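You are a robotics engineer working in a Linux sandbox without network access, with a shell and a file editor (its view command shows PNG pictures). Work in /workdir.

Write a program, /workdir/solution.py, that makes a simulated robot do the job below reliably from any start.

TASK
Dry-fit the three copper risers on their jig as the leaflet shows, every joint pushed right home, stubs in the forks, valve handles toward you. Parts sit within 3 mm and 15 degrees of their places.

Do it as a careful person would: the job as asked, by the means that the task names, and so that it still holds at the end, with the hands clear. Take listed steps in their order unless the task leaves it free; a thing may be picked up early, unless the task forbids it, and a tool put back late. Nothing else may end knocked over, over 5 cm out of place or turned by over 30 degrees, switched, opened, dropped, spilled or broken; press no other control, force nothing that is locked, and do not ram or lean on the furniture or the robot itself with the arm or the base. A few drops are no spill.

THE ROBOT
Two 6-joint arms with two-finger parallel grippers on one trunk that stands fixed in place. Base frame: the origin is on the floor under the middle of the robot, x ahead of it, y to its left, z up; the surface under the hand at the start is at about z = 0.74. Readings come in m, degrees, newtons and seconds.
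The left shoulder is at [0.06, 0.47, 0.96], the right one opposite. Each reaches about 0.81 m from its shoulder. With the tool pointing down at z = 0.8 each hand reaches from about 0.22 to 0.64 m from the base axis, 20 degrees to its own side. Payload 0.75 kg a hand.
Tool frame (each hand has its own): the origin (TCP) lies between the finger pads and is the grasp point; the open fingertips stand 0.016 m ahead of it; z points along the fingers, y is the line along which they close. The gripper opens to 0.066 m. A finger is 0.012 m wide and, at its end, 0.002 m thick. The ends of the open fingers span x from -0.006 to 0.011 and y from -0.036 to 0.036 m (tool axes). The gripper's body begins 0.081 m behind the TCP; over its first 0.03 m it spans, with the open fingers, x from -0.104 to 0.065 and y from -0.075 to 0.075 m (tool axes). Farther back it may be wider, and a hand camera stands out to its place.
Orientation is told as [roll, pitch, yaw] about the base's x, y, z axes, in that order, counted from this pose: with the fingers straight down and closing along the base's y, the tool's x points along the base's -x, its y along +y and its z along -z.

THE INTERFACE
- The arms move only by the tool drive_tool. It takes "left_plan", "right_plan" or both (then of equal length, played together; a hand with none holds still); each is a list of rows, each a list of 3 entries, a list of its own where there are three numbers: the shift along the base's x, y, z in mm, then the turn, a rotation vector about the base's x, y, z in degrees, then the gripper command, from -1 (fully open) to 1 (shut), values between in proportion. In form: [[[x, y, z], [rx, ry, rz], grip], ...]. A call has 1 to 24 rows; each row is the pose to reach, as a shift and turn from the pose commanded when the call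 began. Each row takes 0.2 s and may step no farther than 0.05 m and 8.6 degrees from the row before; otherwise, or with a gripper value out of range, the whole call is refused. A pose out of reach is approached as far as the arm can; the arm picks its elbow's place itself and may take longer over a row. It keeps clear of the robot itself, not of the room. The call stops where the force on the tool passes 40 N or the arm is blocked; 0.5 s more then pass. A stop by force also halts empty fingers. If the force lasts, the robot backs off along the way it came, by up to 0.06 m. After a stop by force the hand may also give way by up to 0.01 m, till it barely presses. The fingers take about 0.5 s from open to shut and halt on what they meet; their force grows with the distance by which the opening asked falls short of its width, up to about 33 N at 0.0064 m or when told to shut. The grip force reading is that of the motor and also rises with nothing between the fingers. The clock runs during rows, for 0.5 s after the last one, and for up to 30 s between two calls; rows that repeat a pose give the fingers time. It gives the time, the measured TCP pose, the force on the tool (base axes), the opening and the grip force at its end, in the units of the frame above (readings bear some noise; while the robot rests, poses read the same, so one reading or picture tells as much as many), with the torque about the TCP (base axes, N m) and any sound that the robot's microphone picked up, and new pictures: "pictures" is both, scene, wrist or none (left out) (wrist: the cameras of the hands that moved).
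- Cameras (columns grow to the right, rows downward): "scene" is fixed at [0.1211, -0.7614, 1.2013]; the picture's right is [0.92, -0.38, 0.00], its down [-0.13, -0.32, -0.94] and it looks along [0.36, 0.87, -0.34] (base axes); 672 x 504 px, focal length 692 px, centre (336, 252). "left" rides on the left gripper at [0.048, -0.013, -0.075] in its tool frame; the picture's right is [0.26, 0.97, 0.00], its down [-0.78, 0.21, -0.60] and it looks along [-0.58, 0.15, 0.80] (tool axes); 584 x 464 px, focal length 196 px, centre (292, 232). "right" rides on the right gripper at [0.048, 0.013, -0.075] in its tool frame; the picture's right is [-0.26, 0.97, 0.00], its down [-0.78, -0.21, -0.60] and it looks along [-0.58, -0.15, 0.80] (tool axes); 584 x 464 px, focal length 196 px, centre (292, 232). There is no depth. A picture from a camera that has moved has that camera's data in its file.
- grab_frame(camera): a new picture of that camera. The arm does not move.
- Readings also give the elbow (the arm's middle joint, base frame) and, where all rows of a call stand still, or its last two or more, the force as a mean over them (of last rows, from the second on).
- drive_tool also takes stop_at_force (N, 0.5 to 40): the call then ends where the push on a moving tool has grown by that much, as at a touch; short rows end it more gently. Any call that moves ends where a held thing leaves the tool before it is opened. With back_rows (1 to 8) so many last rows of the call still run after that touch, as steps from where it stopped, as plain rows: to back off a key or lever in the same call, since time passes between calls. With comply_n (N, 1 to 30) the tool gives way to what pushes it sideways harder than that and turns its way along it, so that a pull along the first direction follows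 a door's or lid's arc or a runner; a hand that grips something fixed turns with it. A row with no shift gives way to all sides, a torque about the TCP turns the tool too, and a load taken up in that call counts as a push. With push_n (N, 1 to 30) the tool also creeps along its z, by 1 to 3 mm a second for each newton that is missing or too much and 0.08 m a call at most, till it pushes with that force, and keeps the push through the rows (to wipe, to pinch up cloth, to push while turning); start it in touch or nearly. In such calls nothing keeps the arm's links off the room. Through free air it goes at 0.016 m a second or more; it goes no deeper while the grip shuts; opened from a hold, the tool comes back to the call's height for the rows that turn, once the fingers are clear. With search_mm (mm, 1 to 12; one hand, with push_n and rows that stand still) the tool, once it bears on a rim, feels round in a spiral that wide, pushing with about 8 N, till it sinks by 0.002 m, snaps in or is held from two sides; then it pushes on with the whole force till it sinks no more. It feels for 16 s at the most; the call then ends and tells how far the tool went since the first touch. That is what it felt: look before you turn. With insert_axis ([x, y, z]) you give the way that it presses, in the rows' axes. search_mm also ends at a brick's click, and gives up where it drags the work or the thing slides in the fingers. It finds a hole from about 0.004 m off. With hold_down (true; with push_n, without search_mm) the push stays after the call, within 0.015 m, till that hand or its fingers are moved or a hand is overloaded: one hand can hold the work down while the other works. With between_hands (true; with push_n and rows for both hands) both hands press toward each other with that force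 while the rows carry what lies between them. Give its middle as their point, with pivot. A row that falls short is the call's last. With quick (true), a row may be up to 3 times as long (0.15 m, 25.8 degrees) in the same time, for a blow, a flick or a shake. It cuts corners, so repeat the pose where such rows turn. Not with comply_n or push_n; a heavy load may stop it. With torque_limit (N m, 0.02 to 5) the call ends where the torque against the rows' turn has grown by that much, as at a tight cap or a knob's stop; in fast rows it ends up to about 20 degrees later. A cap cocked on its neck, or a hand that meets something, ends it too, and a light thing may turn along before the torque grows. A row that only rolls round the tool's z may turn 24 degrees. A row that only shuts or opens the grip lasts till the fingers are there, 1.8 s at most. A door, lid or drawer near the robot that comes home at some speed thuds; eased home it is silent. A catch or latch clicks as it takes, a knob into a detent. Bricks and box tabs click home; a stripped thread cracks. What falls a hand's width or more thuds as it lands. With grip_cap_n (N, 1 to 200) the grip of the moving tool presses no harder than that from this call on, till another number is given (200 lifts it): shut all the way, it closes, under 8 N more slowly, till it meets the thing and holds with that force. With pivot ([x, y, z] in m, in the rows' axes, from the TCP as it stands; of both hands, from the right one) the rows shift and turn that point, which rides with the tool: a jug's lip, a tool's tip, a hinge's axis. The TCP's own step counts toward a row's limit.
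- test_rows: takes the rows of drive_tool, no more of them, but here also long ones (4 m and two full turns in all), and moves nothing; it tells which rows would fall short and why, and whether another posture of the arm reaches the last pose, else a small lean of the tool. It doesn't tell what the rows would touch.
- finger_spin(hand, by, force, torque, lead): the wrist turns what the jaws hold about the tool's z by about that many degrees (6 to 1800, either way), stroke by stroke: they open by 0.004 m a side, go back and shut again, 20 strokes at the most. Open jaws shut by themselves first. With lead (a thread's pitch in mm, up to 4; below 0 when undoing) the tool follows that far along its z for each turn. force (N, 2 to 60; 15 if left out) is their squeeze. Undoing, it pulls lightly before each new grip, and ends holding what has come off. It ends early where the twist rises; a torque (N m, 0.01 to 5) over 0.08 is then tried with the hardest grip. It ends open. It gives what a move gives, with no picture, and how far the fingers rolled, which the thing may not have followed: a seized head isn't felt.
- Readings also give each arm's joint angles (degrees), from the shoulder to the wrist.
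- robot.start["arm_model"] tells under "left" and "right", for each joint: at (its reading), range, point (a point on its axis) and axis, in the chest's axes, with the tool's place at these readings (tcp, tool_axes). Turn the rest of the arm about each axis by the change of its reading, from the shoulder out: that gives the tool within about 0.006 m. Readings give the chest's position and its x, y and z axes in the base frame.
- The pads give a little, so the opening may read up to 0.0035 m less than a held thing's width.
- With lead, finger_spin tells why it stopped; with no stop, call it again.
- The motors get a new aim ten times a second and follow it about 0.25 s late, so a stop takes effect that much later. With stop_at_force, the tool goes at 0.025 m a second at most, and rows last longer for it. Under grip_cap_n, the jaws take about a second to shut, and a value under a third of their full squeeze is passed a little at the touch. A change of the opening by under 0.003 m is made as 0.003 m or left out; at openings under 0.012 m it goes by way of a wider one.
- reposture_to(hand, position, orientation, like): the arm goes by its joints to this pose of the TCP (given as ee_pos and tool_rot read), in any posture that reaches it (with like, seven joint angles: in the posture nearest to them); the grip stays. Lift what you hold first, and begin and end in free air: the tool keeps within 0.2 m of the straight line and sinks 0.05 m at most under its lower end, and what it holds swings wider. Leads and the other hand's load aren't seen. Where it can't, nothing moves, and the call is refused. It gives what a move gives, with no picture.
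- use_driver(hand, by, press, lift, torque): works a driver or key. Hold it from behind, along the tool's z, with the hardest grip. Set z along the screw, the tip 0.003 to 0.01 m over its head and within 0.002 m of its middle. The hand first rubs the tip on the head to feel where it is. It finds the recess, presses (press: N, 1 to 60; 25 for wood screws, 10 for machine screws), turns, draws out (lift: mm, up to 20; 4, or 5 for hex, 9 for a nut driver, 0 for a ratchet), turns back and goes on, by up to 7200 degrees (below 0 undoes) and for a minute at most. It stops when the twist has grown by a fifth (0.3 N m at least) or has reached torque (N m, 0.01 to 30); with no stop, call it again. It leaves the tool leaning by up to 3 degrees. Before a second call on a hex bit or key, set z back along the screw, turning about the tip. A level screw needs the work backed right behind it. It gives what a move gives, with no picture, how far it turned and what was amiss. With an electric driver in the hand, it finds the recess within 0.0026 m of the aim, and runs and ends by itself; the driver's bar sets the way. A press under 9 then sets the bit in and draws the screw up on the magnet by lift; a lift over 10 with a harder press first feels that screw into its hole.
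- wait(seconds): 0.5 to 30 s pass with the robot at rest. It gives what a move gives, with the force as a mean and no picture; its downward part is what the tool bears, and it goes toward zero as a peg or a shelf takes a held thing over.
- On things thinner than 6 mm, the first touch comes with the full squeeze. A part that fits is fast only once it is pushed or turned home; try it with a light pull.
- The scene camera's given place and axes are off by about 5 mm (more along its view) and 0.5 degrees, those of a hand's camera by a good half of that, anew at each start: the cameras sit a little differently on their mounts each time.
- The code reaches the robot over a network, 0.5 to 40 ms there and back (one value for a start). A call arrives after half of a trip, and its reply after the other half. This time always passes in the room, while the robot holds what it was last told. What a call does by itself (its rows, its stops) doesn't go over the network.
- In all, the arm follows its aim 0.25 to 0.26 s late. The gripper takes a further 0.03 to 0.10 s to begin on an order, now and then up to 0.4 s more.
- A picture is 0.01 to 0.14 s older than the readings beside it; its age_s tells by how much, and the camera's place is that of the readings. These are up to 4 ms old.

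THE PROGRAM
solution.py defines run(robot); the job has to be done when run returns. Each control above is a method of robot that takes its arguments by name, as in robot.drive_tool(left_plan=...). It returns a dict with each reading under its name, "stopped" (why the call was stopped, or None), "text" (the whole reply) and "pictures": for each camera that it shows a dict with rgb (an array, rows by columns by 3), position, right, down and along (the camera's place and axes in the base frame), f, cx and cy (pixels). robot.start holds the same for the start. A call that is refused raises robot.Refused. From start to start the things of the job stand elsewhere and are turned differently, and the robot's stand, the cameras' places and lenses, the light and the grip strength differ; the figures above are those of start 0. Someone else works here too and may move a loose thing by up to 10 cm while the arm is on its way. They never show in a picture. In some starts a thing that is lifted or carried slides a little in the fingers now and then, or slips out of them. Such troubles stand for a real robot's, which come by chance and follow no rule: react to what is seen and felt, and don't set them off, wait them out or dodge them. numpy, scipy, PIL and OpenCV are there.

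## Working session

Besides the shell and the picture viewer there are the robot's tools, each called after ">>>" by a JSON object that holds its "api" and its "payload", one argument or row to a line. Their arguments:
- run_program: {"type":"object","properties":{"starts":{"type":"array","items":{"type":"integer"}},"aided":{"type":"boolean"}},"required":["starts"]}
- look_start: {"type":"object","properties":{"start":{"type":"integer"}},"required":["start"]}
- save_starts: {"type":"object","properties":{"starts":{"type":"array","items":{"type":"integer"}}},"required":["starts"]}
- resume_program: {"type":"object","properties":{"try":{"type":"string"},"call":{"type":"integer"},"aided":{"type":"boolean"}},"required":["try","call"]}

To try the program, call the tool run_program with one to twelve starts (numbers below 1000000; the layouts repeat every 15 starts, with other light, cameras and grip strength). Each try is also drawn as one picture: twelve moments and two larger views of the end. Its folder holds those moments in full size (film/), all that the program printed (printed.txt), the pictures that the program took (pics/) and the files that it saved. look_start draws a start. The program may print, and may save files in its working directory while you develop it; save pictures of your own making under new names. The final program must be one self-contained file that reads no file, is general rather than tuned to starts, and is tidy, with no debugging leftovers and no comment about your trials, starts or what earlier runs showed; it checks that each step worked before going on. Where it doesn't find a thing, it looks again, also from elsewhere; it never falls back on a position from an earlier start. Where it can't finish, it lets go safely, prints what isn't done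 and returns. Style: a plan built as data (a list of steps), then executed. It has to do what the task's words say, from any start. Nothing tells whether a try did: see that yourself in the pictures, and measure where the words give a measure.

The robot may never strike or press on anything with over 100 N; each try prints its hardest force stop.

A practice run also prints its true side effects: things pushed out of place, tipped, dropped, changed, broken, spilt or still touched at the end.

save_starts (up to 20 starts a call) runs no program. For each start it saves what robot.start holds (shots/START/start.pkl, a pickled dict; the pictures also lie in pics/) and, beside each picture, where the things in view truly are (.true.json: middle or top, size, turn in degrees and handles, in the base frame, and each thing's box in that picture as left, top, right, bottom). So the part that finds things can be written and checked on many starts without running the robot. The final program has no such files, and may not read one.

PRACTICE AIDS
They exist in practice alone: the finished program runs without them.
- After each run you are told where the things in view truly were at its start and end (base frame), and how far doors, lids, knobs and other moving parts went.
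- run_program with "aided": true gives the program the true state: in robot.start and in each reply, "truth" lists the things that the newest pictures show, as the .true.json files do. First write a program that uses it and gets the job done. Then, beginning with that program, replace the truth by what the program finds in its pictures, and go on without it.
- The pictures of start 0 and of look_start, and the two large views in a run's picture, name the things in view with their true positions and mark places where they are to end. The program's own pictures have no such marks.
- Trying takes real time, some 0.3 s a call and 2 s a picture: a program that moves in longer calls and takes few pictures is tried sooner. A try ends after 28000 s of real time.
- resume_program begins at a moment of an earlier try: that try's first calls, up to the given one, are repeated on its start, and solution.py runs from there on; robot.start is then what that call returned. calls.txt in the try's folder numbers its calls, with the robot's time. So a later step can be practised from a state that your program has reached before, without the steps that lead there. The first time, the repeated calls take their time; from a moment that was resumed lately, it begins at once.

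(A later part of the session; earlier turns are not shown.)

```bash
cd /workdir && cat src/b_shapes.py; cat dev/trial.py; cat tmp/full.py tmp/ret.py
```

```text
# ---------------------------------------------------------------- solids
# A solid tells its distance from points, whether it hides them, its surface, and its outline as seen from an eye.

GLINT = 0.2 * MM  # polished sides mirror what lies behind them, and so look this much thinner


class Rod:
    """A cylinder from a to b. `lines` names its visible edges: s sides, a and b rims, A and B bores."""

    def __init__(self, a, b, diameter, lines="sab", bore=0):
        self.a, self.b, self.lines = np.array(a) * MM, np.array(b) * MM, lines
        self.radius, self.bore, self.length = diameter * MM / 2, bore * MM / 2, norm(self.b - self.a)
        self.axis = unit(self.b - self.a)
        self.across = np.linalg.svd(self.axis[None])[2][1:]
        self.corners = np.vstack([end + self.radius * self.ring(1, 0.4) for end in (self.a, self.b)])

    def ring(self, radius, step):
        t = np.linspace(0, 2 * np.pi, max(8, int(2 * np.pi * radius / step)), endpoint=False)
        return np.c_[np.cos(t), np.sin(t)] @ self.across

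    def surface(self, step):
        ring = self.ring(self.radius, step)
        return np.vstack([c + self.radius * ring for c in np.linspace(self.a, self.b, int(self.length / step) + 2)]
                         + [c + self.radius / 2 * ring[::2] for c in (self.a, self.b)])

    def distance(self, points):
        d = points - self.a
        along = d @ self.axis
        side = np.sqrt(np.maximum(np.einsum("ij,ij->i", d, d) - along ** 2, 0)) - self.radius
        end = np.abs(along - self.length / 2) - self.length / 2
        return np.minimum(np.maximum(side, end), 0) + np.sqrt(np.maximum(side, 0) ** 2 + np.maximum(end, 0) ** 2)

    def hides(self, points, eye, grow):
        o, d = points - self.a, eye - points
        o_along, d_along = o @ self.axis, d @ self.axis + 1e-12
        o, d = o - o_along[..., None] * self.axis, d - d_along[..., None] * self.axis
        a, b, c = (d * d).sum(-1) + 1e-15, (o * d).sum(-1), (o * o).sum(-1) - (self.radius + grow) ** 2
        root = np.sqrt(np.maximum(b * b - a * c, 0))
        t0, t1 = (-grow - o_along) / d_along, (self.length + grow - o_along) / d_along
        enter = np.maximum((-b - root) / a, np.minimum(t0, t1))
        leave = np.minimum((-b + root) / a, np.maximum(t0, t1))
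        return np.maximum(enter, 0) < np.minimum(leave, 1)

    def outline(self, eye, step):
        """Pairs of points on the edges and the edges' directions there."""
        toward = eye - self.a - (eye - self.a) @ self.axis * self.axis
        if "s" in self.lines and norm(toward) > 1.2 * self.radius:
            c, toward = self.radius / norm(toward), unit(toward)
            n = max(2, int(self.length / step))
            spine = self.a + np.outer((np.arange(n) + 0.5) / n, self.b - self.a)
            for sign in (1, -1):
                out = c * toward + sign * np.sqrt(1 - c * c) * np.cross(self.axis, toward)
                yield spine + (self.radius - GLINT) * out, np.tile(self.axis, (n, 1))
        for key in self.lines.replace("s", ""):
            radius = self.radius if key.islower() else self.bore
            ring = self.ring(radius, step)
            yield (self.a if key in "aA" else self.b) + radius * ring, np.cross(self.axis, ring)


class Hull:
    """The convex hull of some corners. It shows its sharp edges and its silhouette."""

    def __init__(self, corners, lines=True, sharp=40 * DEG):
        self.corners, self.lines = np.array(corners, float) * MM, lines
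        hull = ConvexHull(self.corners)
        self.planes, self.faces = np.unique(hull.equations.round(7), axis=0), self.corners[hull.simplices]
        folds = [(np.delete(hull.simplices[i], k), (i, j)) for i, others in enumerate(hull.neighbors)
                 for k, j in enumerate(others) if i < j and hull.equations[i, :3] @ hull.equations[j, :3] < 0.999]
        ends, sides = np.moveaxis(folds, 1, 0)
        self.edges, self.sides = self.corners[ends], hull.equations[sides]
        self.sharp = angle_between(self.sides[:, 0, :3], self.sides[:, 1, :3]) > sharp

    def surface(self, step):
        u, v = grid(*[np.linspace(0, 1, int(2 * np.ptp(self.corners, axis=0).max() / step) + 2)] * 2)
        points = np.vstack([self.corners] + [np.linspace(a, b, 60) for a, b in self.edges]
                           + [np.c_[u, v, 1 - u - v][u + v <= 1] @ face for face in self.faces])
        return points[np.unique((points / step).round(), axis=0, return_index=True)[1]]

    def distance(self, points):
        return (self.planes[:, :3] @ points.T + self.planes[:, 3:]).max(0)

    def hides(self, points, eye, grow):
        height = points @ self.planes[:, :3].T + self.planes[:, 3] - grow
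        slope = (eye - points) @ self.planes[:, :3].T + 1e-12
        t = -height / slope
        return np.where(slope < 0, t, 0).max(-1).clip(0) < np.where(slope > 0, t, 1).min(-1).clip(max=1)

    def outline(self, eye, step):
        for a, b in self.edges[self.sharp | ((self.sides @ np.r_[eye, 1]).prod(1) < 0)] if self.lines else ():
            n = round(norm(b - a) / step)
            if n:
                yield a + np.outer((np.arange(n) + 0.5) / n, b - a), np.tile(unit(b - a), (n, 1))


def box(xs, ys, zs, lines=True):
    return Hull(list(itertools.product(xs, ys, zs)), lines)


def cushion(xs, ys, zs, radius):
    """A box with rounded edges."""
    inner = np.array(list(itertools.product(*[(low + radius, high - radius) for low, high in (xs, ys, zs)])))
    ball = unit(np.array([d for d in itertools.product((-1.0, 0, 1), repeat=3) if 0 < np.count_nonzero(d) < 3]))
    return Hull((inner[:, None] + radius * ball).reshape(-1, 3), sharp=np.pi)


def upright(z0, z1, diameter, lines="sab", bore=0):
    return Rod((0, 0, z0), (0, 0, z1), diameter, lines, bore)


def lathe(profile, sides=16):
    """A smooth solid through rings given as (height, diameter)."""
    return Hull([turn(2, 2 * np.pi * i / sides) @ (0, d / 2, z) for z, d in profile for i in range(sides)], sharp=55 * DEG)


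class Shape:
    """A union of solids. When it moves, points `step` mm apart stand for it and keep `pad` mm of extra room."""

    def __init__(self, *solids, step=4, pad=0):
        self.solids, self.step, self.pad = solids, step * MM, pad * MM
        corners = np.vstack([s.corners for s in solids])
        self.middle, self.half = (corners.min(0) + corners.max(0)) / 2, np.ptp(corners, axis=0) / 2

    @cached_property
    def skin(self):
        points = np.vstack([s.surface(self.step) for s in self.solids])
        return points[self.distance(points) > -0.5 * MM]

    @cached_property
    def bunches(self):
        bunches = [self.skin]
        while len(bunches[0]) > 20:
            bunches = [half for b in bunches for half in np.array_split(b[b[:, np.ptp(b, axis=0).argmax()].argsort()], 2)]
        return np.array([np.resize(b, (20, 3)) for b in bunches])

    def distance(self, points):
        return np.min([s.distance(points) for s in self.solids], axis=0)

    def hides(self, T, points, eye, grow):
        back = inv(T)
        points, eye = apply(back, points), apply(back, eye)
        near = norm(np.cross(self.middle - eye, unit(points - eye))) < norm(self.half) + 3 * MM
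        if near.any():
            eye = np.broadcast_to(eye, points.shape)[near]
            near[near] = np.any([s.hides(points[near], eye, grow) for s in self.solids], axis=0)
        return near

    def outline(self, T, eye, step):
        eye = apply(inv(T), eye)
        points, directions = zip(*[line for s in self.solids for line in s.outline(eye, step)])
        return apply(T, np.vstack(points)), np.vstack(directions) @ T[:3, :3].T


class Thing:
    """A shape at a place."""

    def __init__(self, name, shape, T):
        self.name, self.shape, self.T = name, shape, T

    @property
    def middle(self):
        return apply(self.T, self.shape.middle)


def clearance(movers, things, enough):
    """How far, up to `enough`, shapes stay from the things. `movers` pairs each shape with its frames."""
    frames = np.stack([T for _, T in movers], 1)
    if len(frames) > 300:
        return np.concatenate([clearance([(shape, T[batch]) for shape, T in movers], things, enough)
                               for batch in np.array_split(np.arange(len(frames)), len(frames) // 150)])
    owner = np.repeat(np.arange(len(movers)), [len(shape.bunches) for shape, _ in movers])
    bunches, pads = np.vstack([shape.bunches for shape, _ in movers]), np.array([s.pad for s, _ in movers])[owner]
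    radii = norm(bunches - bunches.mean(1, keepdims=True)).max(1) + pads
    centres = np.hstack([shape.bunches.mean(1) @ np.swapaxes(T[:, :3, :3], 1, 2) + T[:, None, :3, 3] for shape, T in movers])
    room = np.full(len(frames), enough)
    for thing in things if len(frames) else ():
        back, shape = inv(thing.T), thing.shape
        local = apply(back, centres.reshape(-1, 3)).reshape(centres.shape)
        x, y, z = np.moveaxis(np.abs(local - shape.middle) - shape.half, -1, 0)
        i, k = np.nonzero((np.maximum(np.maximum(x, y), z) - radii < room[:, None]) & (room[:, None] > -5 * MM))
        if len(i):
            close = shape.distance(local[i, k]) - radii[k] < room[i]
            i, k = i[close], k[close]
            T = back @ frames[i, owner[k]]
            points = bunches[k] @ np.swapaxes(T[:, :3, :3], 1, 2) + T[:, None, :3, 3]
            np.minimum.at(room, i, shape.distance(points.reshape(-1, 3)).reshape(-1, 20).min(1) - pads[k])
    return room


def overlap(part, things, by):
    points = apply(part.T, np.vstack([part.shape.skin] + [solid.corners.mean(0) for solid in part.shape.solids]))
    return any(thing.shape.distance(apply(inv(thing.T), points)).min() < -by for thing in things
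               if norm(thing.middle - part.middle) < norm(thing.shape.half) + norm(part.shape.half))


def hidden(points, eye, things, grow=0):
    return np.any([t.shape.hides(t.T, points, eye, grow) for t in things] + [np.zeros(points.shape[:-1], bool)], axis=0)


# ---------------------------------------------------------------- the gripper (tool frame, mm)

FINGERS = [Shape(Hull([(x * k, sign * y, z) for k in (1, -1) for x, ys, z in (
    (5.3, (0.8, 3), 16), (28, (6.6, 27), -50), (20, (8, 27), -76)) for y in ys])) for sign in (1, -1)]
PALM = Shape(box((-25, 25), (-75, 75), (-100, -76)), box((25, 65), (-28, 28), (-105, -68)),
             box((-110, -25), (-22, 22), (-140, -85)), box((-35, 35), (-40, 40), (-235, -100)), step=11, pad=4)
FOREARM = Shape(Rod((0, 0, 0), (-300, 0, 0), 70), step=22, pad=10)
OPEN = 0.066
EYE, GAZE = np.array([48, 0, -75]) * MM, np.array([-0.59, 0, 0.81])


def hand(T, opening):
    """The gripper's shapes with their frames."""
    return [(PALM, T)] + [(finger, T @ shift(np.multiply.outer(opening, side * Y / 2)))
                          for finger, side in zip(FINGERS, (1, -1))]


def fingers(opening):
    return [Thing("finger", shape, T) for shape, T in hand(np.eye(4), opening)[1:]]


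def lowest(T, opening):
    """The height of the gripper's lowest corner."""
    palm, finger = np.vstack([s.corners for s in PALM.solids]), np.vstack([f.solids[0].corners for f in FINGERS])
    return T[:, 2, 3] + np.minimum((palm @ T[:, 2, :3].T).min(0) - 2 * PALM.pad,
                                   (finger @ T[:, 2, :3].T).min(0) - np.abs(T[:, 2, 1]) * opening / 2)


# ---------------------------------------------------------------- the kit (mm)

SOCKET, PIPE, BORE, SLEEVE = 12.7, 15.9, 14.0, 17.3
RISERS = {"hot": 80, "cold": 0, "return": -80}
COLLAR, BOARD, LEG = 22, 18, 28.5


class Kind(Shape):
    """A kind of part. Its origin is the middle of the end that goes on first, and it goes on along its -z.

    `holds` are the places to take it by (middle, axis, width, degrees between grasps round the axis),
    `flip` turns it into its own likeness, and `rests` are the ways it stands or lies on the bench.
    """

    def __init__(self, solids, holds, rests, flip=None, round=True):
        super().__init__(*solids)
        self.holds, self.round = holds, round
        self.likenesses = np.array([np.eye(4)] + ([] if flip is None else [flip]))
        self.rests = [frame(R, -(R @ self.middle) * (1, 1, 0) - Z * (self.skin @ R[2]).min()) for R in rests]

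    def spins_freely(self, T):
        """Whether turning the part about the vertical changes nothing."""
        return self.round and abs(T[2, 2]) > 0.9

    @cached_property
    def grasps(self):
        """The ways to hold the part with no other touch: tool frame, width held, and the middle of the hold."""
        rows = []
        for middle, axis, diameter, step in self.holds:
            spin, lean, past = grid(np.arange(0, 360, 360 if self.round else step), np.arange(-170, 181, 10), (2, 8, 12))
            R = swing(Z, axis) @ turn(2, spin * DEG) @ leaning(0, lean * DEG, 0)
            rows += [(T, diameter * MM, middle * MM) for T in frame(R, (middle - R[:, :, 2] * past[:, None]) * MM)]
        grasps = np.rec.array(rows, dtype=[("tool", float, (4, 4)), ("width", float), ("middle", float, 3)])
        for back, wider, need in ((0, 0, -0.3), (0, 10, 2), (15, 10, 2), (30, 10, 2)):
            movers = hand(grasps.tool @ shift(-back * MM * Z), grasps.width + wider * MM)
            grasps = grasps[clearance(movers, [Thing("", self, np.eye(4))], 3 * MM) > need * MM]
        return grasps

    @cached_property
    def carrying(self):
        """What each grasp costs for carrying: a shallow hold, a hold far from the middle."""
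        grasps = self.grasps
        return (norm(grasps.middle - grasps.tool[:, :3, 3]) / (14 * MM)) ** 2 + norm(grasps.middle - self.middle) / (60 * MM)

    @cached_property
    def joining(self):
        """What each grasp costs at a joint: also a long lever, and a poor view of the joint from the hand's camera."""
        grasps = self.grasps
        eyes = placed(grasps.tool, EYE)
        toward = unit(eyes * (1, 1, 0) + 1e-6)
        probes = np.stack([(10 * np.cos(a) * toward + 10 * np.sin(a) * np.cross(Z, toward) + z * Z) * MM
                           for a in (-1.3, 0, 1.3) for z in (3, -5)], 1)
        local = placed(inv(grasps.tool)[:, None], probes)
        unseen = (hidden(local, EYE, fingers(np.median(grasps.width)), 2 * MM) | (angle_between(local - EYE, GAZE) > 47 * DEG)
                  | self.hides(np.eye(4), probes, eyes[:, None], -1.5 * MM))
        return (self.carrying + norm(grasps.middle) / (18 * MM) + 4 * grasps.tool[:, 2, 1] ** 2
                + 4 * unseen.mean(1) + 3 * unit(eyes)[:, 2] ** 4)


STANDING, LYING, FLAT = np.eye(3), turn(1, np.pi / 2), turn(0, np.pi / 2)


def on_axis(heights, diameter):
    return [(z * Z, Z, diameter, 15) for z in heights]


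def end_for_end(length):
    return frame(turn(0, np.pi), length * MM * Z)


def tube(length, rests):
    return Kind([upright(0, length, PIPE, "sabAB", BORE)], on_axis(np.arange(length - 6, 10, -7), PIPE),
                rests, end_for_end(length))


def tee():
    return Kind([upright(0, SOCKET, SLEEVE, "saA", 16), upright(SOCKET, 50 - SOCKET, 16.2, "s"),
                 upright(50 - SOCKET, 50, SLEEVE, "sbB", 16), Rod((0, 0, 25), (SOCKET - 25, 0, 25), 16.2, "s"),
                 Rod((SOCKET - 25, 0, 25), (-25, 0, 25), SLEEVE, "sbB", 16)],
                on_axis((6, 44), SLEEVE) + [(np.array([-19, 0, 25]), X, SLEEVE, 15)], [FLAT, STANDING], end_for_end(50), False)


def elbow():
    t, r = np.linspace(0, np.pi / 2, 5), LEG - SOCKET
    bend = np.c_[r * np.cos(t) - r, 0 * t, SOCKET + r * np.sin(t)]
    return Kind([upright(0, SOCKET, SLEEVE, "saA", 16), Rod((-r, 0, LEG), (-LEG, 0, LEG), SLEEVE, "sbB", 16)]
                + [Rod(a, b, 16.2, "s") for a, b in zip(bend, bend[1:])],
                on_axis([7], SLEEVE) + [(np.array([7 - LEG, 0, LEG]), X, SLEEVE, 15)], [FLAT, turn(1, 129 * DEG)],
                frame(np.array([Z, -Y, X]), LEG * MM * (Z - X)), False)


def valve():
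    wing = [(x, y * side, 24.5 + z * end) for side in (-1, 1) for end in (-1, 1) for x, y, z in (
        (-18, 2.8, 0), (-21.8, 2.6, 19.4), (-23.6, 2.2, 21), (-32, 2.2, 21), (-34.4, 2.2, 19.8), (-35.3, 2.2, 17), (-33.6, 2.9, 17))]
    return Kind([upright(0, 14, 21.8, "sa"), upright(14, 27.8, 26, "sa"), lathe([(27.8, 29), (36.2, 29)], 6),
                 upright(36.2, 49, 21.8, "sbB", 19.3), cushion((-34, -15.5), (-7, 7), (17.5, 31.5), 1.5), Hull(wing, sharp=np.pi)],
                on_axis((7, 43), 21.8) + on_axis([20], 25.5) + [(np.array([-29, 0, 38]), Z, 5.8, 180)],
                [STANDING, FLAT, FLAT.T], None, False)


def arrester():
    return Kind([upright(0, 23, 15.7, "sa"), lathe([(22, 15), (26, 26.2), (71.2, 26.2), (76, 22.4), (78.5, 12.2), (79.3, 5)], 20)],
                on_axis((33, 42, 51, 60, 66), 26), [STANDING, LYING])


JIG = Shape(box((-80, 35), (-120, 120), (-BOARD, 0)), *[Rod((0, y, 0), (0, y, 4), 48, "b") for y in RISERS.values()],
            *[box((-50, -46), y + np.array(ys), zs) for y in RISERS.values()
              for ys, zs in (((-14, 14), (0, 79)), ((-14, -9), (79, 93)), ((9, 14), (79, 93)))])
FLANGE = Shape(upright(4, COLLAR, 22.3, "sbB", 16))
FLANGES = {riser: shift(np.array([0, y, 25 - LEG if riser == "return" else 0]) * MM) for riser, y in RISERS.items()}
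DEPTHS = {"medium tube": 11.7, "cap": 13.7}
TOPS = {"flange": COLLAR, "medium tube": 65, "long tube": 95, "short tube": 45, "tee": 50, "red valve": 49, "blue valve": 49}
BRANCHES = {"tee": 25, "elbow": LEG}
KINDS = {
    "medium tube": tube(65, [STANDING, LYING]), "long tube": tube(95, [LYING]),
    "short tube": tube(45, [STANDING, LYING]), "tee": tee(), "elbow": elbow(),
    "cap": Kind([upright(0, 14.5, SLEEVE)], on_axis((8, 11), SLEEVE), [STANDING, LYING]),
    "red valve": valve(), "blue valve": valve(), "arrester": arrester(),
}


def depth(part):
    """How deep a part goes into its joint, by its name."""
    return DEPTHS.get(part, SOCKET) * MM


def outlet(base, part):
    """Where a part sits when it is home, in the frame of the one that takes it (both by name)."""
    if part == "long tube":
        return frame(turn(1, -np.pi / 2), np.array([SOCKET - BRANCHES[base], 0, BRANCHES[base]]) * MM)
    return shift((TOPS[base] * MM - depth(part)) * Z)


# What stands fixed round the jig, in the jig's frame: the bench, the tube rack and cradle, and the next stations.
BENCH_HEIGHT = 0.74
BENCH = Shape(box((-312, 500), (-900, 900), (-60, -BOARD), False))
RACK = Shape(box((-155, 32), (152, 239), (-BOARD, 10)))
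RACK_HOLES = shift(np.array([(x, y, -12.5) for x in (-137, -89, -41, 7) for y in (172, 218)]) * MM)
CRADLE = Shape(box((-125, 13), (-218, -160), (-BOARD, -12)))
NEIGHBOURS = [Shape(box(xs, ys, (-BOARD, top), False)) for xs, ys, top in (
    ((-136, -10), (304, 357), 78), ((-10, 50), (304, 357), 28), ((-58, 58), (400, 700), 150), ((-180, -128), (380, 700), 60),
    ((-258, -222), (332, 700), 10), ((-270, -148), (-362, -260), 14), ((-98, 18), (-340, -302), 40), ((-200, 60), (-700, -380), 110))]
PLINTH = Shape(box((-300, 205), (-700, 700), (0, 840), False))
from rig import *
import glob,copy,resource
TN={'medium cut':'medium tube','long cut':'long tube','short cut':'short tube','tee':'tee','elbow':'elbow','end cap':'cap','red-':'red valve','blue-':'blue valve','arrester':'arrester'}
def kind_of(t): return next((v for k,v in TN.items() if k in t['name']),t['name'])
def fact(t): c=np.array(t['centre'])*1e3; return f"{kind_of(t)[:4]}({c[0]:.0f},{c[1]:.0f},{c[2]:.0f} t{t['tilt']} y{t['yaw']:.0f})"
def facts(j,riser):
    p=j.places[riser,'flange'][:3,3]
    return ' '.join(fact(t) for t in sorted(j.robot.seen,key=lambda t:t['centre'][2]) if abs(t['centre'][1]-p[1])<.025 and abs(t['centre'][0]-p[0]+.05)<.09 and t['centre'][2]>.785)
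def near(j,p):
    T=[t for t in j.robot.seen if kind_of(t)==p.name]
    return fact(min(T,key=lambda t:norm(np.array(t['centre'])-p.middle))) if T else ''
def off(j,key):
    p=j.mounted[key]; P=j.places[key]; d=(p.middle-apply(P,p.shape.middle))/MM; w=twist_between(P,p.T)[3:]/DEG
    return f"{key[1][:4]}[{d[0]:.1f} {d[1]:.1f} {d[2]:.1f}|{w[0]:.0f} {w[1]:.0f} {w[2]:.0f}]"
def wrap(name,before=None,after=None):
    f=getattr(Job,name)
    def g(j,*a,**k):
        if before: before(j,*a,**k)
        r=f(j,*a,**k)
        if after: after(j,r,*a,**k)
        return r
    setattr(Job,name,g)
LAST={}
_fit=sol.fit
def fit(views,things,loose,*a,**k):
    who=sys._getframe(1).f_code.co_name
    if who in('measure','sights','fault'):
        s=LAST['spy']; V=[copy.copy(v) for v in views]
        for v in V: v.rgb=cv2.imencode('.png',v.rgb,[cv2.IMWRITE_PNG_COMPRESSION,1])[1]; v.arm=None
        os.makedirs('fits',exist_ok=True); os.path.exists(f'fits/{s.n:04d}_{who}.pkl') or dump((V,things,loose,a,k,s.seen),f'fits/{s.n:04d}_{who}.pkl')
    r=_fit(views,things,loose,*a,**k); LAST.update(views=views,things=list(things)+[t for t in loose if t not in things],shares=r); return r
sol.fit=fit
def snap(j,tag,P,size=150):
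    V=LAST['views']; sheet([crop(v,LAST['things'],P,size,3) for v in V[:4]],min(len(V),4),f'{j.robot.n:04d}_{tag}.jpg')
def sh(): return ' '.join(f'{x:.2f}' for x in LAST['shares'].values())
def m_after(j,seat,arm,step,pose,doubt):
    part=arm.held; b=(apply(arm.bias,part.T[:3,3])-part.T[:3,3])/MM
    x=None if seat is None else (inv(frame(swing(Z,seat[:3,2]),seat[:3,3]))@part.T)
    G=part.shape.grasps.tool[arm.grasp]; s=twist_between(inv(G),arm.grip)
    j.robot.say('  meas',None if x is None else f'{(x[:3,3]/MM).round(1)} tilt {angle_between(x[:3,2],Z)/DEG:.0f}',sh(),'bias',b.round(1),'slip',(s[:3]/MM).round(1),(s[3:]/DEG).round(),off(j,(step.riser,step.base)),facts(j,step.riser))
    T=part.T; part.T=inv(arm.bias)@T; snap(j,'m',pose[:3,3]); part.T=T
wrap('measure',after=m_after)
wrap('advance',after=lambda j,r,arm,seat,out,force,radii=():j.robot.say(f'     push to {out/MM:.1f} {force}N -> {r/MM:.1f} aside {apart(arm.held.T,seat)[1]/MM:.1f}',j.robot.last[arm.name+'_wrist_force']))
wrap('hover',after=lambda j,r,arm,seat,out,lift=0:j.robot.say('     hover',(np.array(apart(arm.held.T,shift(lift*Z)@seat))/MM).round(1)))
wrap('lay',after=lambda j,r,arm,place,out=0:j.robot.say('     lay',((arm.held.T-place)[:3,3]/MM).round(1)))
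wrap('take',before=lambda j,part,m:j.robot.say('take',told(j,part,m)),after=lambda j,r,part,m:j.robot.say('  width',m.arm.width))
def s_before(j,arm,part): LAST['was']=part.T
def s_after(j,r,arm,part):
    d=twist_between(LAST['was'],part.T); j.robot.say('  sight',r,sh(),(d[:3]/MM).round(1),(d[3:]/DEG).round(),(part.middle/MM).round(1),near(j,part)); snap(j,'s',part.middle,200)
wrap('sights',s_before,s_after)
wrap('set_down',after=lambda j,r,arm,v:j.robot.say('  set down'))
wrap('recover',before=lambda j,t:j.robot.say('RECOVER',t,t and [f.name for f in traceback.extract_tb(t.__traceback__) if f.name!='g']),after=lambda j,r,t:checkpoint(j,f'recovered, missing {j.missing()}'))
def w_after(j,r,arm,step,visit,spent=()):
    w=j.other(arm).camera()[:3,3]-visit.pose[:3,3]; w0=apply(visit.tool,EYE)-visit.pose[:3,3]
    j.robot.say(f'  watch d{norm(w)/MM:.0f} axis{angle_between(w,visit.pose[:3,2])/DEG:.0f} own{angle_between(w,w0)/DEG:.0f}')
wrap('watch',after=w_after)
def g_after(j,r,step,views):
    p,b=j.mounted[step.key],j.mounted[step.below]
    j.robot.say('  fault',r,sh(),off(j,step.below),off(j,step.key),f'rel {apart(p.T,b.T@outlet(step.base,step.part))[0]/MM:.1f}',facts(j,step.riser)); snap(j,'g',p.middle,220)
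wrap('fault',after=g_after)
def checkpoint(j,tag): dump(j,f'cp{j.robot.n:04d}.pkl'); j.robot.say('==',tag,f'clock {j.robot.last["clock"]:.0f} cpu {time.process_time():.0f} mem {resource.getrusage(0).ru_maxrss//1000}')
for a in ('mount','refit','review'): wrap(a,after=lambda j,r,step,a=a:checkpoint(j,f'{a} {step.riser} {step.part} -> {[t[0] for t in r]}'))
wrap('survey',after=lambda j,r:checkpoint(j,f'survey jig {j.jig.T[:3,3]/MM} missing {j.missing()}'))
wrap('search',after=lambda j,r,*a,**k:j.robot.say('search done, missing',j.missing(),[f'{p.name[:4]}{(p.middle/MM).round().astype(int).tolist()}' for p in j.loose]))
def finish(j,agenda):
    undone=j.work(agenda); j.leave(); undone=[' '.join(map(str,t)) for t in undone]; j.robot.say('UNDONE',undone); print('undone',len(undone),undone[:3])
def rest_of(j): return [t for t in AGENDA[2:] if t[0]!='mount' or t[1].key not in j.mounted]
def trial(robot,body,cp=None):
    s=LAST['spy']=Spy(robot)
    if cp: j=load(cp,s); s.n=int(cp[-8:-4]); j.__dict__.setdefault('confirmed',[]); j.__dict__.setdefault('snags',[]); j.errand=None
    else: j=Job(s)
    try: body(j)
    except Exception: s.say(traceback.format_exc()); checkpoint(j,'crash')
    finally: s.close()
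import sys; sys.path.insert(0,'/workdir/dev')
from trial import *
def body(j): finish(j,AGENDA)
def run(robot): trial(robot,body)
import sys; sys.path.insert(0,'/workdir/dev')
from trial import *
def body(j):
    steps=[s for s in PLAN if s.riser=='return']
    sol.ASTRAY=9*MM
    left=j.work(AGENDA[:1]+[('mount',s) for s in steps]); j.robot.say('LEFT',left)
    sets=[(1,1),(0,0),(2,0),(1,0),(1,-1.5),(2,1),(1,2),(2,-1.5),(3,1)]
    for k in np.random.default_rng().permutation(len(sets)):
        sol.LEAN,sol.DROOP=sets[k]
        try: j.refit(steps[-1])
        except Trouble as t: j.robot.say('TROUBLE',t); j.recover(t)
        j.robot.wait(seconds=5); j.look(j.right)
        j.robot.say('RESULT',sets[k],off(j,steps[-1].key),facts(j,'return'))
    j.leave()
def run(robot): trial(robot,body)
```

```bash
cd /workdir && cat dev/rig.py dev/ed.py dev/ghost.py tmp/p2.py tmp/fin.py; ls runs | tail -20; ls runs/041_start13 | grep -v jpg | head -40
```

```text
import pickle,sys,time,traceback,os
import numpy as np, cv2
import sol
from sol import *
np.set_printoptions(suppress=True,linewidth=220,precision=2)
SHAPES={**KINDS,**{k:v for k,v in vars(sol).items() if isinstance(v,Shape)},**{f'n{i}':v for i,v in enumerate(NEIGHBOURS)},'f0':FINGERS[0],'f1':FINGERS[1]}
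NAMES={id(v):k for k,v in SHAPES.items()}
def dump(o,f):
    class P(pickle.Pickler):
        def persistent_id(s,x): return 'robot' if isinstance(x,Spy) else NAMES.get(id(x))
    with open(f,'wb') as h: P(h).dump(o)
def load(f,robot=None):
    class U(pickle.Unpickler):
        def persistent_load(s,k): return robot if k=='robot' else SHAPES.get(k,PLINTH)
    with open(f,'rb') as h: o=U(h).load()
    for x in (o if isinstance(o,tuple) else [o]):
        if isinstance(x,Body): x.robot=robot; x.__dict__.setdefault('snags',[]); x.__dict__.setdefault('errand',None)
    return o
def _state(v): return {k:x for k,x in v.__dict__.items() if k not in('tones','unscreened','colours')}
Thing.landmark=property(lambda t:t.name in('jig','flange'),lambda t,v:None)
View.__getstate__=_state
class Spy:
    "logs every call"
    def __init__(s,robot):
        s.robot=robot; s.Refused=robot.Refused; s.start=robot.start; s.t0=time.time()
        s.n=0; s.last=s.start; s.seen=s.start.get('truth',[]); s.out=open('exp.txt','w'); s.log=[]
    def __getattr__(s,name):
        def call(**k):
            r=getattr(s.robot,name)(**k); s.n+=1; s.seen=r.get('truth') or s.seen
            s.log.append((name,k,{a:b for a,b in r.items() if a!='pictures'}))
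            if 'left_ee_pos' in r: s.last=r
            snd=[l for l in r['text'].split('\n') if any(w in l for w in ('sound','click','thud','heard','stopped','reach','left the'))]
            if snd: s.say('   !!',snd)
            return r
        return call
    def say(s,*a): print(f'[{s.n} {time.time()-s.t0:.0f}s]',*a,file=s.out,flush=True)
    def truth(s,name,p):
        T=[t for t in s.seen if name in t['name']]
        if not T: return None
        t=min(T,key=lambda t:np.linalg.norm(np.array(t['centre'])-p)); return t['centre'],t['tilt'],t['yaw']
    def save(s,o,name): dump(o,f'{name}.pkl'); s.say('checkpoint',name)
    def close(s): pickle.dump(s.log,open('log.pkl','wb')); s.out.close()
def draw(v,things,scale=2,col=(0,255,255)):
    im=cv2.resize(v.rgb[...,::-1],None,fx=scale,fy=scale,interpolation=cv2.INTER_CUBIC)
    for t in things:
        e=(t.landmark or isinstance(t.shape,Kind)) and v.edges(t,things,1,1.5*MM)
        if e:
            for u in ((v.pixels(e[0])+.5)*scale).astype(int): im[u[1],u[0]]=col
    return im
def crop(v,things,P,size=130,scale=4):
    u=np.clip(v.pixels(P).astype(int)-size//2,0,[584-size,464-size])*scale
    return draw(v,things,scale)[u[1]:u[1]+size*scale,u[0]:u[0]+size*scale]
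def sheet(ims,cols,out='/workdir/tmp/m.png',scale=1):
    ims=list(ims)
    while len(ims)%cols: ims.append(np.zeros_like(ims[0]))
    cv2.imwrite(out,cv2.resize(np.vstack([np.hstack(ims[i:i+cols]) for i in range(0,len(ims),cols)]),None,fx=scale,fy=scale,interpolation=cv2.INTER_AREA))
def full(v,things,scale=1.3):
    im=cv2.resize(v.rgb[...,::-1],None,fx=scale,fy=scale,interpolation=cv2.INTER_CUBIC)
    for t in things:
        e=(t.landmark or isinstance(t.shape,Kind)) and v.edges(t,things,1,2.5*MM)
        if e:
            for u in ((v.pixels(e[0])+.5)*scale).astype(int): im[u[1]:u[1]+2,u[0]:u[0]+2]=(255,255,0) if t.landmark else (255,0,255)
    return im
def rel(j,p): return (apply(inv(j.jig.T),p)/MM).round().astype(int).tolist()
def tool(T):
    z=T[:3,2]; az=np.arctan2(z[1],z[0]); tilt=np.arccos(-z[2]); R=leaning(az,tilt,0).T@T[:3,:3]
    return f"az{az/DEG:.0f}/t{tilt/DEG:.0f}/r{np.arctan2(R[1,0],R[0,0])/DEG:.0f}"
def told(j,part,m):
    g=part.shape.grasps[m.grasp]; v=m.visits[-1]
    return f"{part.name}@{rel(j,part.middle)[:2]} {m.arm.name[0].upper()} c{m.cost:.1f} hold{(g.middle/MM).round().astype(int).tolist()} d{norm(g.middle-g.tool[:3,3])/MM:.0f} "+' > '.join(tool(v.tool) for v in m.visits)+(f' STAGE{rel(j,apply(v.pose,part.shape.middle))}' if len(v.way)<=2 else '')+''.join(f' BLOCK {b.name}' for v in m.visits for b in v.blockers)
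def sub(p,*pairs):
    p='/workdir/'+p; s=open(p).read()
    for a,b in zip(pairs[::2],pairs[1::2]):
        assert a in s,(p,a); s=s.replace(a,b)
    open(p,'w').write(s)
def between(p,a,b,new):
    p='/workdir/'+p; s=open(p).read(); i=s.index(a); k=s.index(b,i) if b else len(s)
    open(p,'w').write(s[:i]+new+s[k:])
from rig import *
def worldn(n):
    "a planner with the parts found in layout n"
    j0,V,P,T=load(f'/workdir/tmp/sv{n}.pkl'); w=load(f'/workdir/tmp/w{n}.pkl')
    j=Job.__new__(Job); j.arms=w.arms; j.left,j.right=w.arms; j.mounted={}; j.places={}; j.furnish(w.jig.T,P); j.loose=w.parts
    for a in j.arms: a.bias=np.eye(4); a.grasp=None; a.excess=np.zeros(6); a.__dict__.pop('friction',None)
    if n==1:
        k=KINDS['blue valve']; j.loose.append(Thing('blue valve',k,j.bench@frame(turn(2,1.),(-.264,.27,0))@k.rests[0]))
    return j
def ghostly(j):
    j.rows=0; j.posts=[]
    def move(paths,pace=30*MM,free=True):
        for a,p in paths.items():
            j.rows+=len(a.schedule(np.atleast_2d(p),pace)[0])+2.5
            a.counted=np.atleast_2d(p)[-1]-a.offset; a.aim=a.counted-a.sag(a.counted)
            if a.held: a.held.T=a.pose()@a.grip
    def jaws(a,o): a.opening=o; a.width=o if o else j.w-.002
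    grip=j.grip
    def g(arm,part,grasp,tool): j.w=part.shape.grasps.width[grasp]; grip(arm,part,grasp,tool); part.T=arm.pose()@arm.grip
    def join(arm,step,visit,doubt):
        t=time.process_time(); j.watch(arm,step,visit); o=j.other(arm); w=o.camera()[:3,3]-visit.pose[:3,3]; w0=arm.camera()[:3,3]-visit.pose[:3,3]
        print(f'      watch d{norm(w)/MM:.0f} axis{angle_between(w,visit.pose[:3,2])/DEG:.0f} own{angle_between(w,w0)/DEG:.0f} {time.process_time()-t:.1f}s')
        j.slide(arm,shift(visit.way[1])@visit.tool); j.slide(arm,visit.tool); j.posts.append((step,arm.name,arm.q,arm.grip,visit.pose)); print('      q',(arm.q/DEG).round()); return "home"
    j.move=move; j.ease=lambda a:None; j.push=lambda a,T,*x:j.slide(a,T); j.set_jaws=jaws; j.look=lambda a:None; j.sights=lambda *a:True; j.grip=g; j.join=join; j.fault=lambda *a:None; j.confirmed=[]; j.snags=[]; j.errand=None
    sol.fit=lambda *a,**k:None
    rt=sol.__dict__.setdefault('route0',sol.route); j.routes=Counter()
    def route(arm,goal,things,berth):
        t=time.process_time(); p=rt(arm,goal,things,berth); j.routes[round(berth/MM),p is not None]+=1; j.routes['t']+=time.process_time()-t; return p
    sol.route=route
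    take=j.take
    def tk(part,m): print('    take',told(j,part,m),flush=True); take(part,m)
    j.take=tk
import sys; sys.path.insert(0,'/workdir/dev')
from ghost import *
for n in map(int,sys.argv[1:]):
    j=worldn(n); ghostly(j); print('LAYOUT',n,j.jig.T[:2,3]); t0=t=time.process_time()
    j.make_room(); print(f'  room {time.process_time()-t:.1f}s')
    for step in PLAN:
        for k in range(3):
            t=time.process_time()
            try: j.mount(step); print('  ',step.riser,step.part,f'{time.process_time()-t:.1f}s',flush=True); break
            except Trouble as e:
                print('  TROUBLE',step,e,traceback.format_exc().count('\n'),[f.name for f in traceback.extract_tb(e.__traceback__)],flush=True)
                dump((j.arms,j.loose,j.mounted),f'/workdir/tmp/tr{n}.pkl')
                j.snags.append(j.errand)
                for a in j.arms:
                    if a.held: a.held.T=j.bench@shift((-.2,0,0))@a.held.shape.rests[0]; a.held=None
                    a.counted=PARK-a.offset
        else: j.mounted[step.key]=Thing(step.part,KINDS[step.part],j.places[step.key])
    pickle.dump(j.posts,open(f'/workdir/tmp/posts{n}.pkl','wb')); print('DONE',n,f'cpu {time.process_time()-t0:.0f} sim {j.rows*.2:.0f}',dict(j.routes))
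"final truth against the nominal places"
import sys,pickle,re,numpy as np
NOM={'medium':[(0,80,800),(0,0,800),(0,-80,796.5)],'tee':[(-8,80,845),(-8,0,845)],'elbow':[(-9.7,-80,835.4)],'long':[(-59.8,80,845),(-59.8,0,845),(-63.3,-80,845)],
'cap':[(-100.9,80,845),(-100.9,0,845),(-104.4,-80,845)],'short':[(0,80,879.5),(0,0,879.5)],'valve':[(-11,80,914),(-11,0,914)],'arrester':[(0,80,966),(0,0,966)]}
def judge(T,x0,y0):
    out=[];worst=0
    for t in T:
        k=next((k for k in NOM if k in t['name']),None)
        if not k: continue
        c=np.array(t['centre'])*1e3-(x0,y0,0); d=c-np.array(NOM[k]); i=np.linalg.norm(d,axis=1).argmin(); e=np.linalg.norm(d[i]); worst=max(worst,e)
        if e>1.9: out.append(f"{'HCR'[i] if k!='elbow' else 'R'}-{k}({d[i][0]:.0f},{d[i][1]:.0f},{d[i][2]:.0f})={e:.1f}")
    return worst,out
if __name__=='__main__':
  for run in sys.argv[1:]:
    log=pickle.load(open(f'/workdir/runs/{run}/log.pkl','rb')); L=open(f'/workdir/runs/{run}/exp.txt').read().split('\n')
    jig=[float(x) for x in re.search(r'jig \[ *([-\d.]+) +([-\d.]+)',[l for l in L if 'survey jig' in l][0]).groups()]
    x0=round((jig[0]-545)/50)*50+545; y0=round(jig[1]/50)*50
    T=next(x[2]['truth'] for x in log[::-1] if x[2].get('truth')); w,o=judge(T,x0,y0)
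    print(run,len(log),len(T),f'worst {w:.1f}',*o)
033_start0
033_start13
034_start0
035_start0
036_start0
037_start0
038_start0
039_start0
040_start10
040_start13
040_start2
040_start3
040_start5
040_start8
041_start10
041_start13
041_start2
041_start3
041_start5
041_start8
calls.txt
cp0066.pkl
cp0113.pkl
cp0165.pkl
cp0202.pkl
cp0258.pkl
cp0274.pkl
cp0347.pkl
cp0355.pkl
cp0405.pkl
cp0434.pkl
cp0462.pkl
cp0488.pkl
cp0520.pkl
cp0568.pkl
cp0597.pkl
cp0624.pkl
cp0653.pkl
cp0655.pkl
exp.txt
film
film.png
fits
log.pkl
pics
printed.txt
solution.py
```

```bash
cd /workdir && grep -n "Trouble" runs/041_start*/printed.txt | head -40; awk '$1>=240 && $1<=330' runs/041_start13/exp.txt | cut -c1-230 | head -70
```

```text
runs/041_start10/printed.txt:1:Trouble: a cap is not where it was.
runs/041_start10/printed.txt:2:Trouble: the left arm finds no clear way.
runs/041_start10/printed.txt:3:Trouble: the left arm finds no clear way.
runs/041_start10/printed.txt:4:Trouble: the left arm finds no clear way.
runs/041_start10/printed.txt:5:Trouble: the left arm finds no clear way.
runs/041_start10/printed.txt:6:Trouble: the left arm finds no clear way.
runs/041_start10/printed.txt:7:Trouble: the left arm finds no clear way.
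runs/041_start13/printed.txt:1:Trouble: the left arm finds no clear way.
runs/041_start13/printed.txt:2:Trouble: the left arm finds no clear way.
runs/041_start13/printed.txt:3:Trouble: the left arm finds no clear way.
runs/041_start13/printed.txt:4:Trouble: the left arm finds no clear way.
runs/041_start3/printed.txt:1:Trouble: the right arm finds no clear way.
runs/041_start3/printed.txt:2:Trouble: the left arm finds no clear way.
runs/041_start3/printed.txt:3:Trouble: the left arm finds no clear way.
runs/041_start3/printed.txt:4:Trouble: the left arm finds no clear way.
runs/041_start8/printed.txt:1:Trouble: the left arm finds no clear way.
```

```bash
cd /workdir && awk -F'[][ ]' '$2>=258 && $2<=350' runs/041_start13/exp.txt | cut -c1-250 | head -70
```

```text
[258 654s]   fault amiss 0.62 0.30 long[-2.3 -1.4 -1.7|0 -5 2] cap[0.0 0.0 0.0|0 0 0] rel -2.7 medi(594,-80,798 t2 y51) elbo(582,-80,839 t86 y91) cap(485,-82,839 t96 y-90) long(528,-81,843 t84 y65)
[258 654s] == mount return cap -> ['review'] clock 561 cpu 53 mem 486
[266 667s]   fault amiss 0.51 0.30 long[0.8 -1.1 -0.9|-0 -0 -2] cap[0.0 0.0 0.0|0 0 0] rel 0.8 medi(594,-80,798 t2 y51) elbo(582,-80,839 t86 y91) cap(485,-82,839 t96 y-90) long(528,-81,843 t84 y65)
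[274 681s]   fault amiss 0.62 0.38 long[0.2 -1.4 -0.5|-0 -6 1] cap[-2.6 -2.5 -4.8|-0 -4 3] rel 3.1 medi(594,-80,798 t2 y51) elbo(582,-80,839 t86 y91) cap(485,-82,839 t96 y-90) long(528,-81,843 t84 y65)
[274 682s] == review return cap -> ['refit'] clock 606 cpu 55 mem 486
[281 701s]   watch d158 axis98 own53
[283 703s]   meas [4.6 2.8 1.8] tilt 10 0.58 0.34 bias [-0.4  0.7 -0.6] slip [ 1.6 -0.3 -5.3] [ 0.  8. -3.] long[-2.0 -1.1 -0.3|-0 -4 2] medi(594,-80,797 t1 y52) elbo(583,-79,838 t87 y91) cap(487,-83,841 t95 y-89) long(529,-81,844 t86 y70)
[287 713s]      hover [18.4  0.6]
[289 714s]   meas None 0.22 0.31 bias [-0.4  0.8 -1.1] slip [-0.2 -0.1 -3.7] [-1.  8. -1.] long[1.8 0.1 -0.1|0 -3 1] medi(595,-80,797 t0 y52) elbo(585,-80,835 t90 y91) cap(469,-85,836 t95 y-92) long(515,-82,841 t83 y58)
[291 716s]   meas None 0.22 0.46 bias [-0.4  0.7 -1.2] slip [-2.2  0.1 -1.8] [-1.  9. -2.] long[2.7 -0.3 -0.6|0 -4 1] medi(595,-80,797 t0 y52) elbo(585,-80,835 t90 y91) cap(469,-85,836 t95 y-92) long(515,-82,841 t83 y58)
[292 729s]   watch d177 axis77 own73
[294 730s]   meas None 0.28 0.54 bias [-0.3  0.6 -1. ] slip [-2.4 -0.2 -1.6] [-1.  9. -2.] long[0.2 -0.7 -1.4|0 -4 1] medi(595,-80,797 t0 y52) elbo(585,-80,835 t90 y91) cap(469,-85,836 t95 y-92) long(515,-82,842 t83 y60)
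[296 732s]   meas None 0.30 0.52 bias [-0.3  0.6 -1.1] slip [-2.3  0.1 -1.6] [-2. 10. -1.] long[0.5 -0.6 -1.4|0 -4 2] medi(595,-80,797 t0 y52) elbo(585,-80,835 t90 y91) cap(469,-85,836 t95 y-92) long(515,-82,842 t83 y60)
[298 737s]   meas None 0.28 0.51 bias [-0.3  0.6 -1.1] slip [-2.1  0.3 -2.2] [-3. 11.  0.] long[-0.0 -0.6 -1.3|0 -4 2] medi(595,-80,797 t0 y52) elbo(585,-80,835 t90 y91) cap(469,-85,836 t95 y-92) long(515,-82,842 t83 y61)
[300 739s]   meas None 0.29 0.53 bias [-0.3  0.6 -1.1] slip [-2.   0.1 -2.3] [-4. 11.  2.] long[-0.1 -0.7 -1.4|0 -4 2] medi(595,-80,797 t0 y52) elbo(585,-80,835 t90 y91) cap(469,-85,836 t95 y-92) long(515,-82,842 t83 y61)
[302 740s]   meas None 0.30 0.56 bias [-0.3  0.6 -1. ] slip [-2.   0.3 -2.1] [-4. 11.  2.] long[-0.3 -0.7 -1.3|0 -4 2] medi(595,-80,797 t0 y52) elbo(585,-80,835 t90 y91) cap(469,-85,836 t95 y-92) long(515,-82,842 t83 y61)
[304 742s]   meas None 0.28 0.54 bias [-0.3  0.6 -1.1] slip [-2.3  0.6 -1.9] [-6.  9.  4.] long[-0.2 -0.7 -1.3|0 -4 2] medi(595,-80,797 t0 y52) elbo(585,-80,835 t90 y91) cap(469,-85,836 t95 y-92) long(515,-82,842 t83 y61)
[306 744s]   meas None 0.29 0.44 bias [-0.4  0.6 -1.2] slip [-2.4 -0.1 -2. ] [-5.  9.  2.] long[0.3 -0.7 -1.4|0 -4 2] medi(595,-80,797 t0 y52) elbo(585,-80,835 t90 y91) cap(469,-85,836 t95 y-92) long(515,-82,842 t83 y61)
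[308 746s]   meas None 0.29 0.52 bias [-0.4  0.6 -1.1] slip [-2.2  0.1 -2. ] [-5. 10.  2.] long[2.6 -0.5 -1.3|0 -5 2] medi(595,-80,797 t0 y52) elbo(585,-80,835 t90 y91) cap(469,-85,836 t95 y-92) long(515,-82,842 t83 y61)
[310 748s]   meas None 0.29 0.54 bias [-0.4  0.6 -1.1] slip [-2.4  0.3 -2. ] [-6.  9.  2.] long[2.8 -0.5 -1.3|0 -5 2] medi(595,-80,797 t0 y52) elbo(585,-80,835 t90 y91) cap(469,-85,836 t95 y-92) long(515,-82,842 t83 y61)
[312 750s]   meas None 0.29 0.53 bias [-0.4  0.6 -1. ] slip [-2.4  0.5 -2. ] [-6.  8.  2.] long[0.0 -0.8 -1.2|0 -4 2] medi(595,-80,797 t0 y52) elbo(585,-80,835 t90 y91) cap(469,-85,836 t95 y-92) long(515,-82,842 t83 y61)
[314 752s]   meas [-2.2 -3.3 22.5] tilt 8 0.31 0.60 bias [-0.4  0.6 -1.1] slip [-2.6  0.6 -2. ] [-7.  7.  2.] long[0.2 -0.7 -1.4|0 -4 2] medi(595,-80,797 t0 y52) elbo(585,-80,835 t90 y91) cap(469,-85,836 t95 y-92) long(515,-82,842 t83 y61)
[319 764s]      hover [17.3  1.6]
[321 765s]   meas [-3.4 -2.6 15.3] tilt 3 0.40 0.45 bias [-0.3  0.8 -0.8] slip [-2.6  0.7 -1.9] [-7.  7.  1.] long[-1.8 -0.0 -0.5|0 -2 2] medi(595,-80,797 t0 y52) elbo(585,-80,835 t90 y91) cap(474,-84,839 t94 y-84) long(519,-81,843 t85 y73)
[325 774s]      hover [16.4  0.8]
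[327 776s]   meas [ 0.4 -1.  17. ] tilt 2 0.53 0.49 bias [-0.4  1.  -0.9] slip [-2.5  0.6 -2. ] [-7.  9.  1.] long[-1.2 0.2 -0.5|0 -2 2] medi(595,-80,797 t0 y52) elbo(585,-80,835 t90 y91) cap(473,-83,843 t92 y-84) long(518,-80,844 t88 y86)
[327 776s]      hover [17.   1.1]
[328 781s]      push to 7.7 0.5N -> 7.4 aside 0.8 [2.9, 4.9, -1.8]
[330 783s]   meas [ 0.2 -0.2 11.1] tilt 3 0.59 0.56 bias [-0.4  0.9 -0.6] slip [-2.1  0.6 -2.3] [-7. 10.  0.] long[2.8 0.4 -0.1|0 -1 2] medi(596,-80,798 t2 y52) elbo(588,-79,836 t92 y87) cap(482,-81,843 t91 y-85) long(528,-80,845 t88 y87)
[331 791s]      push to 4.8 2.5N -> 5.3 aside 1.3 [-10.6, -9.5, 3.0]
[332 799s]      push to 1.8 2.5N -> 1.7 aside 4.7 [-4.0, -1.4, 0.5]
[333 806s]      push to -1.9 2.5N -> -4.7 aside 2.6 [-4.7, -3.0, 1.7]
[334 814s]      push to -8.2 2.5N -> -6.4 aside 5.8 [-2.7, 1.5, -0.1]
[337 825s]      lay [ 0.1 -0.6 -0.2]
[339 826s]   meas [0.1 0.3 0.6] tilt 1 0.59 0.52 bias [-0.7  0.7 -1.2] slip [-2.3 -0.1 -2.4] [-7. 10.  0.] long[0.7 0.5 0.0|-0 -0 1] medi(595,-79,797 t1 y53) elbo(586,-79,836 t90 y90) long(532,-79,845 t90 y91) cap(491,-80,845 t89 y-87)
[342 834s]      lay [ 0.4 -0.9  0.7]
[347 841s]   fault None 0.58 0.53 long[0.2 0.1 -0.2|0 -1 2] cap[0.6 -1.7 -1.0|0 -5 5] rel -0.3 medi(595,-79,797 t1 y53) elbo(585,-79,836 t90 y91) cap(491,-81,844 t91 y-88) long(532,-80,845 t89 y88)
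[347 841s] == refit return cap -> ['review'] clock 705 cpu 73 mem 486
```

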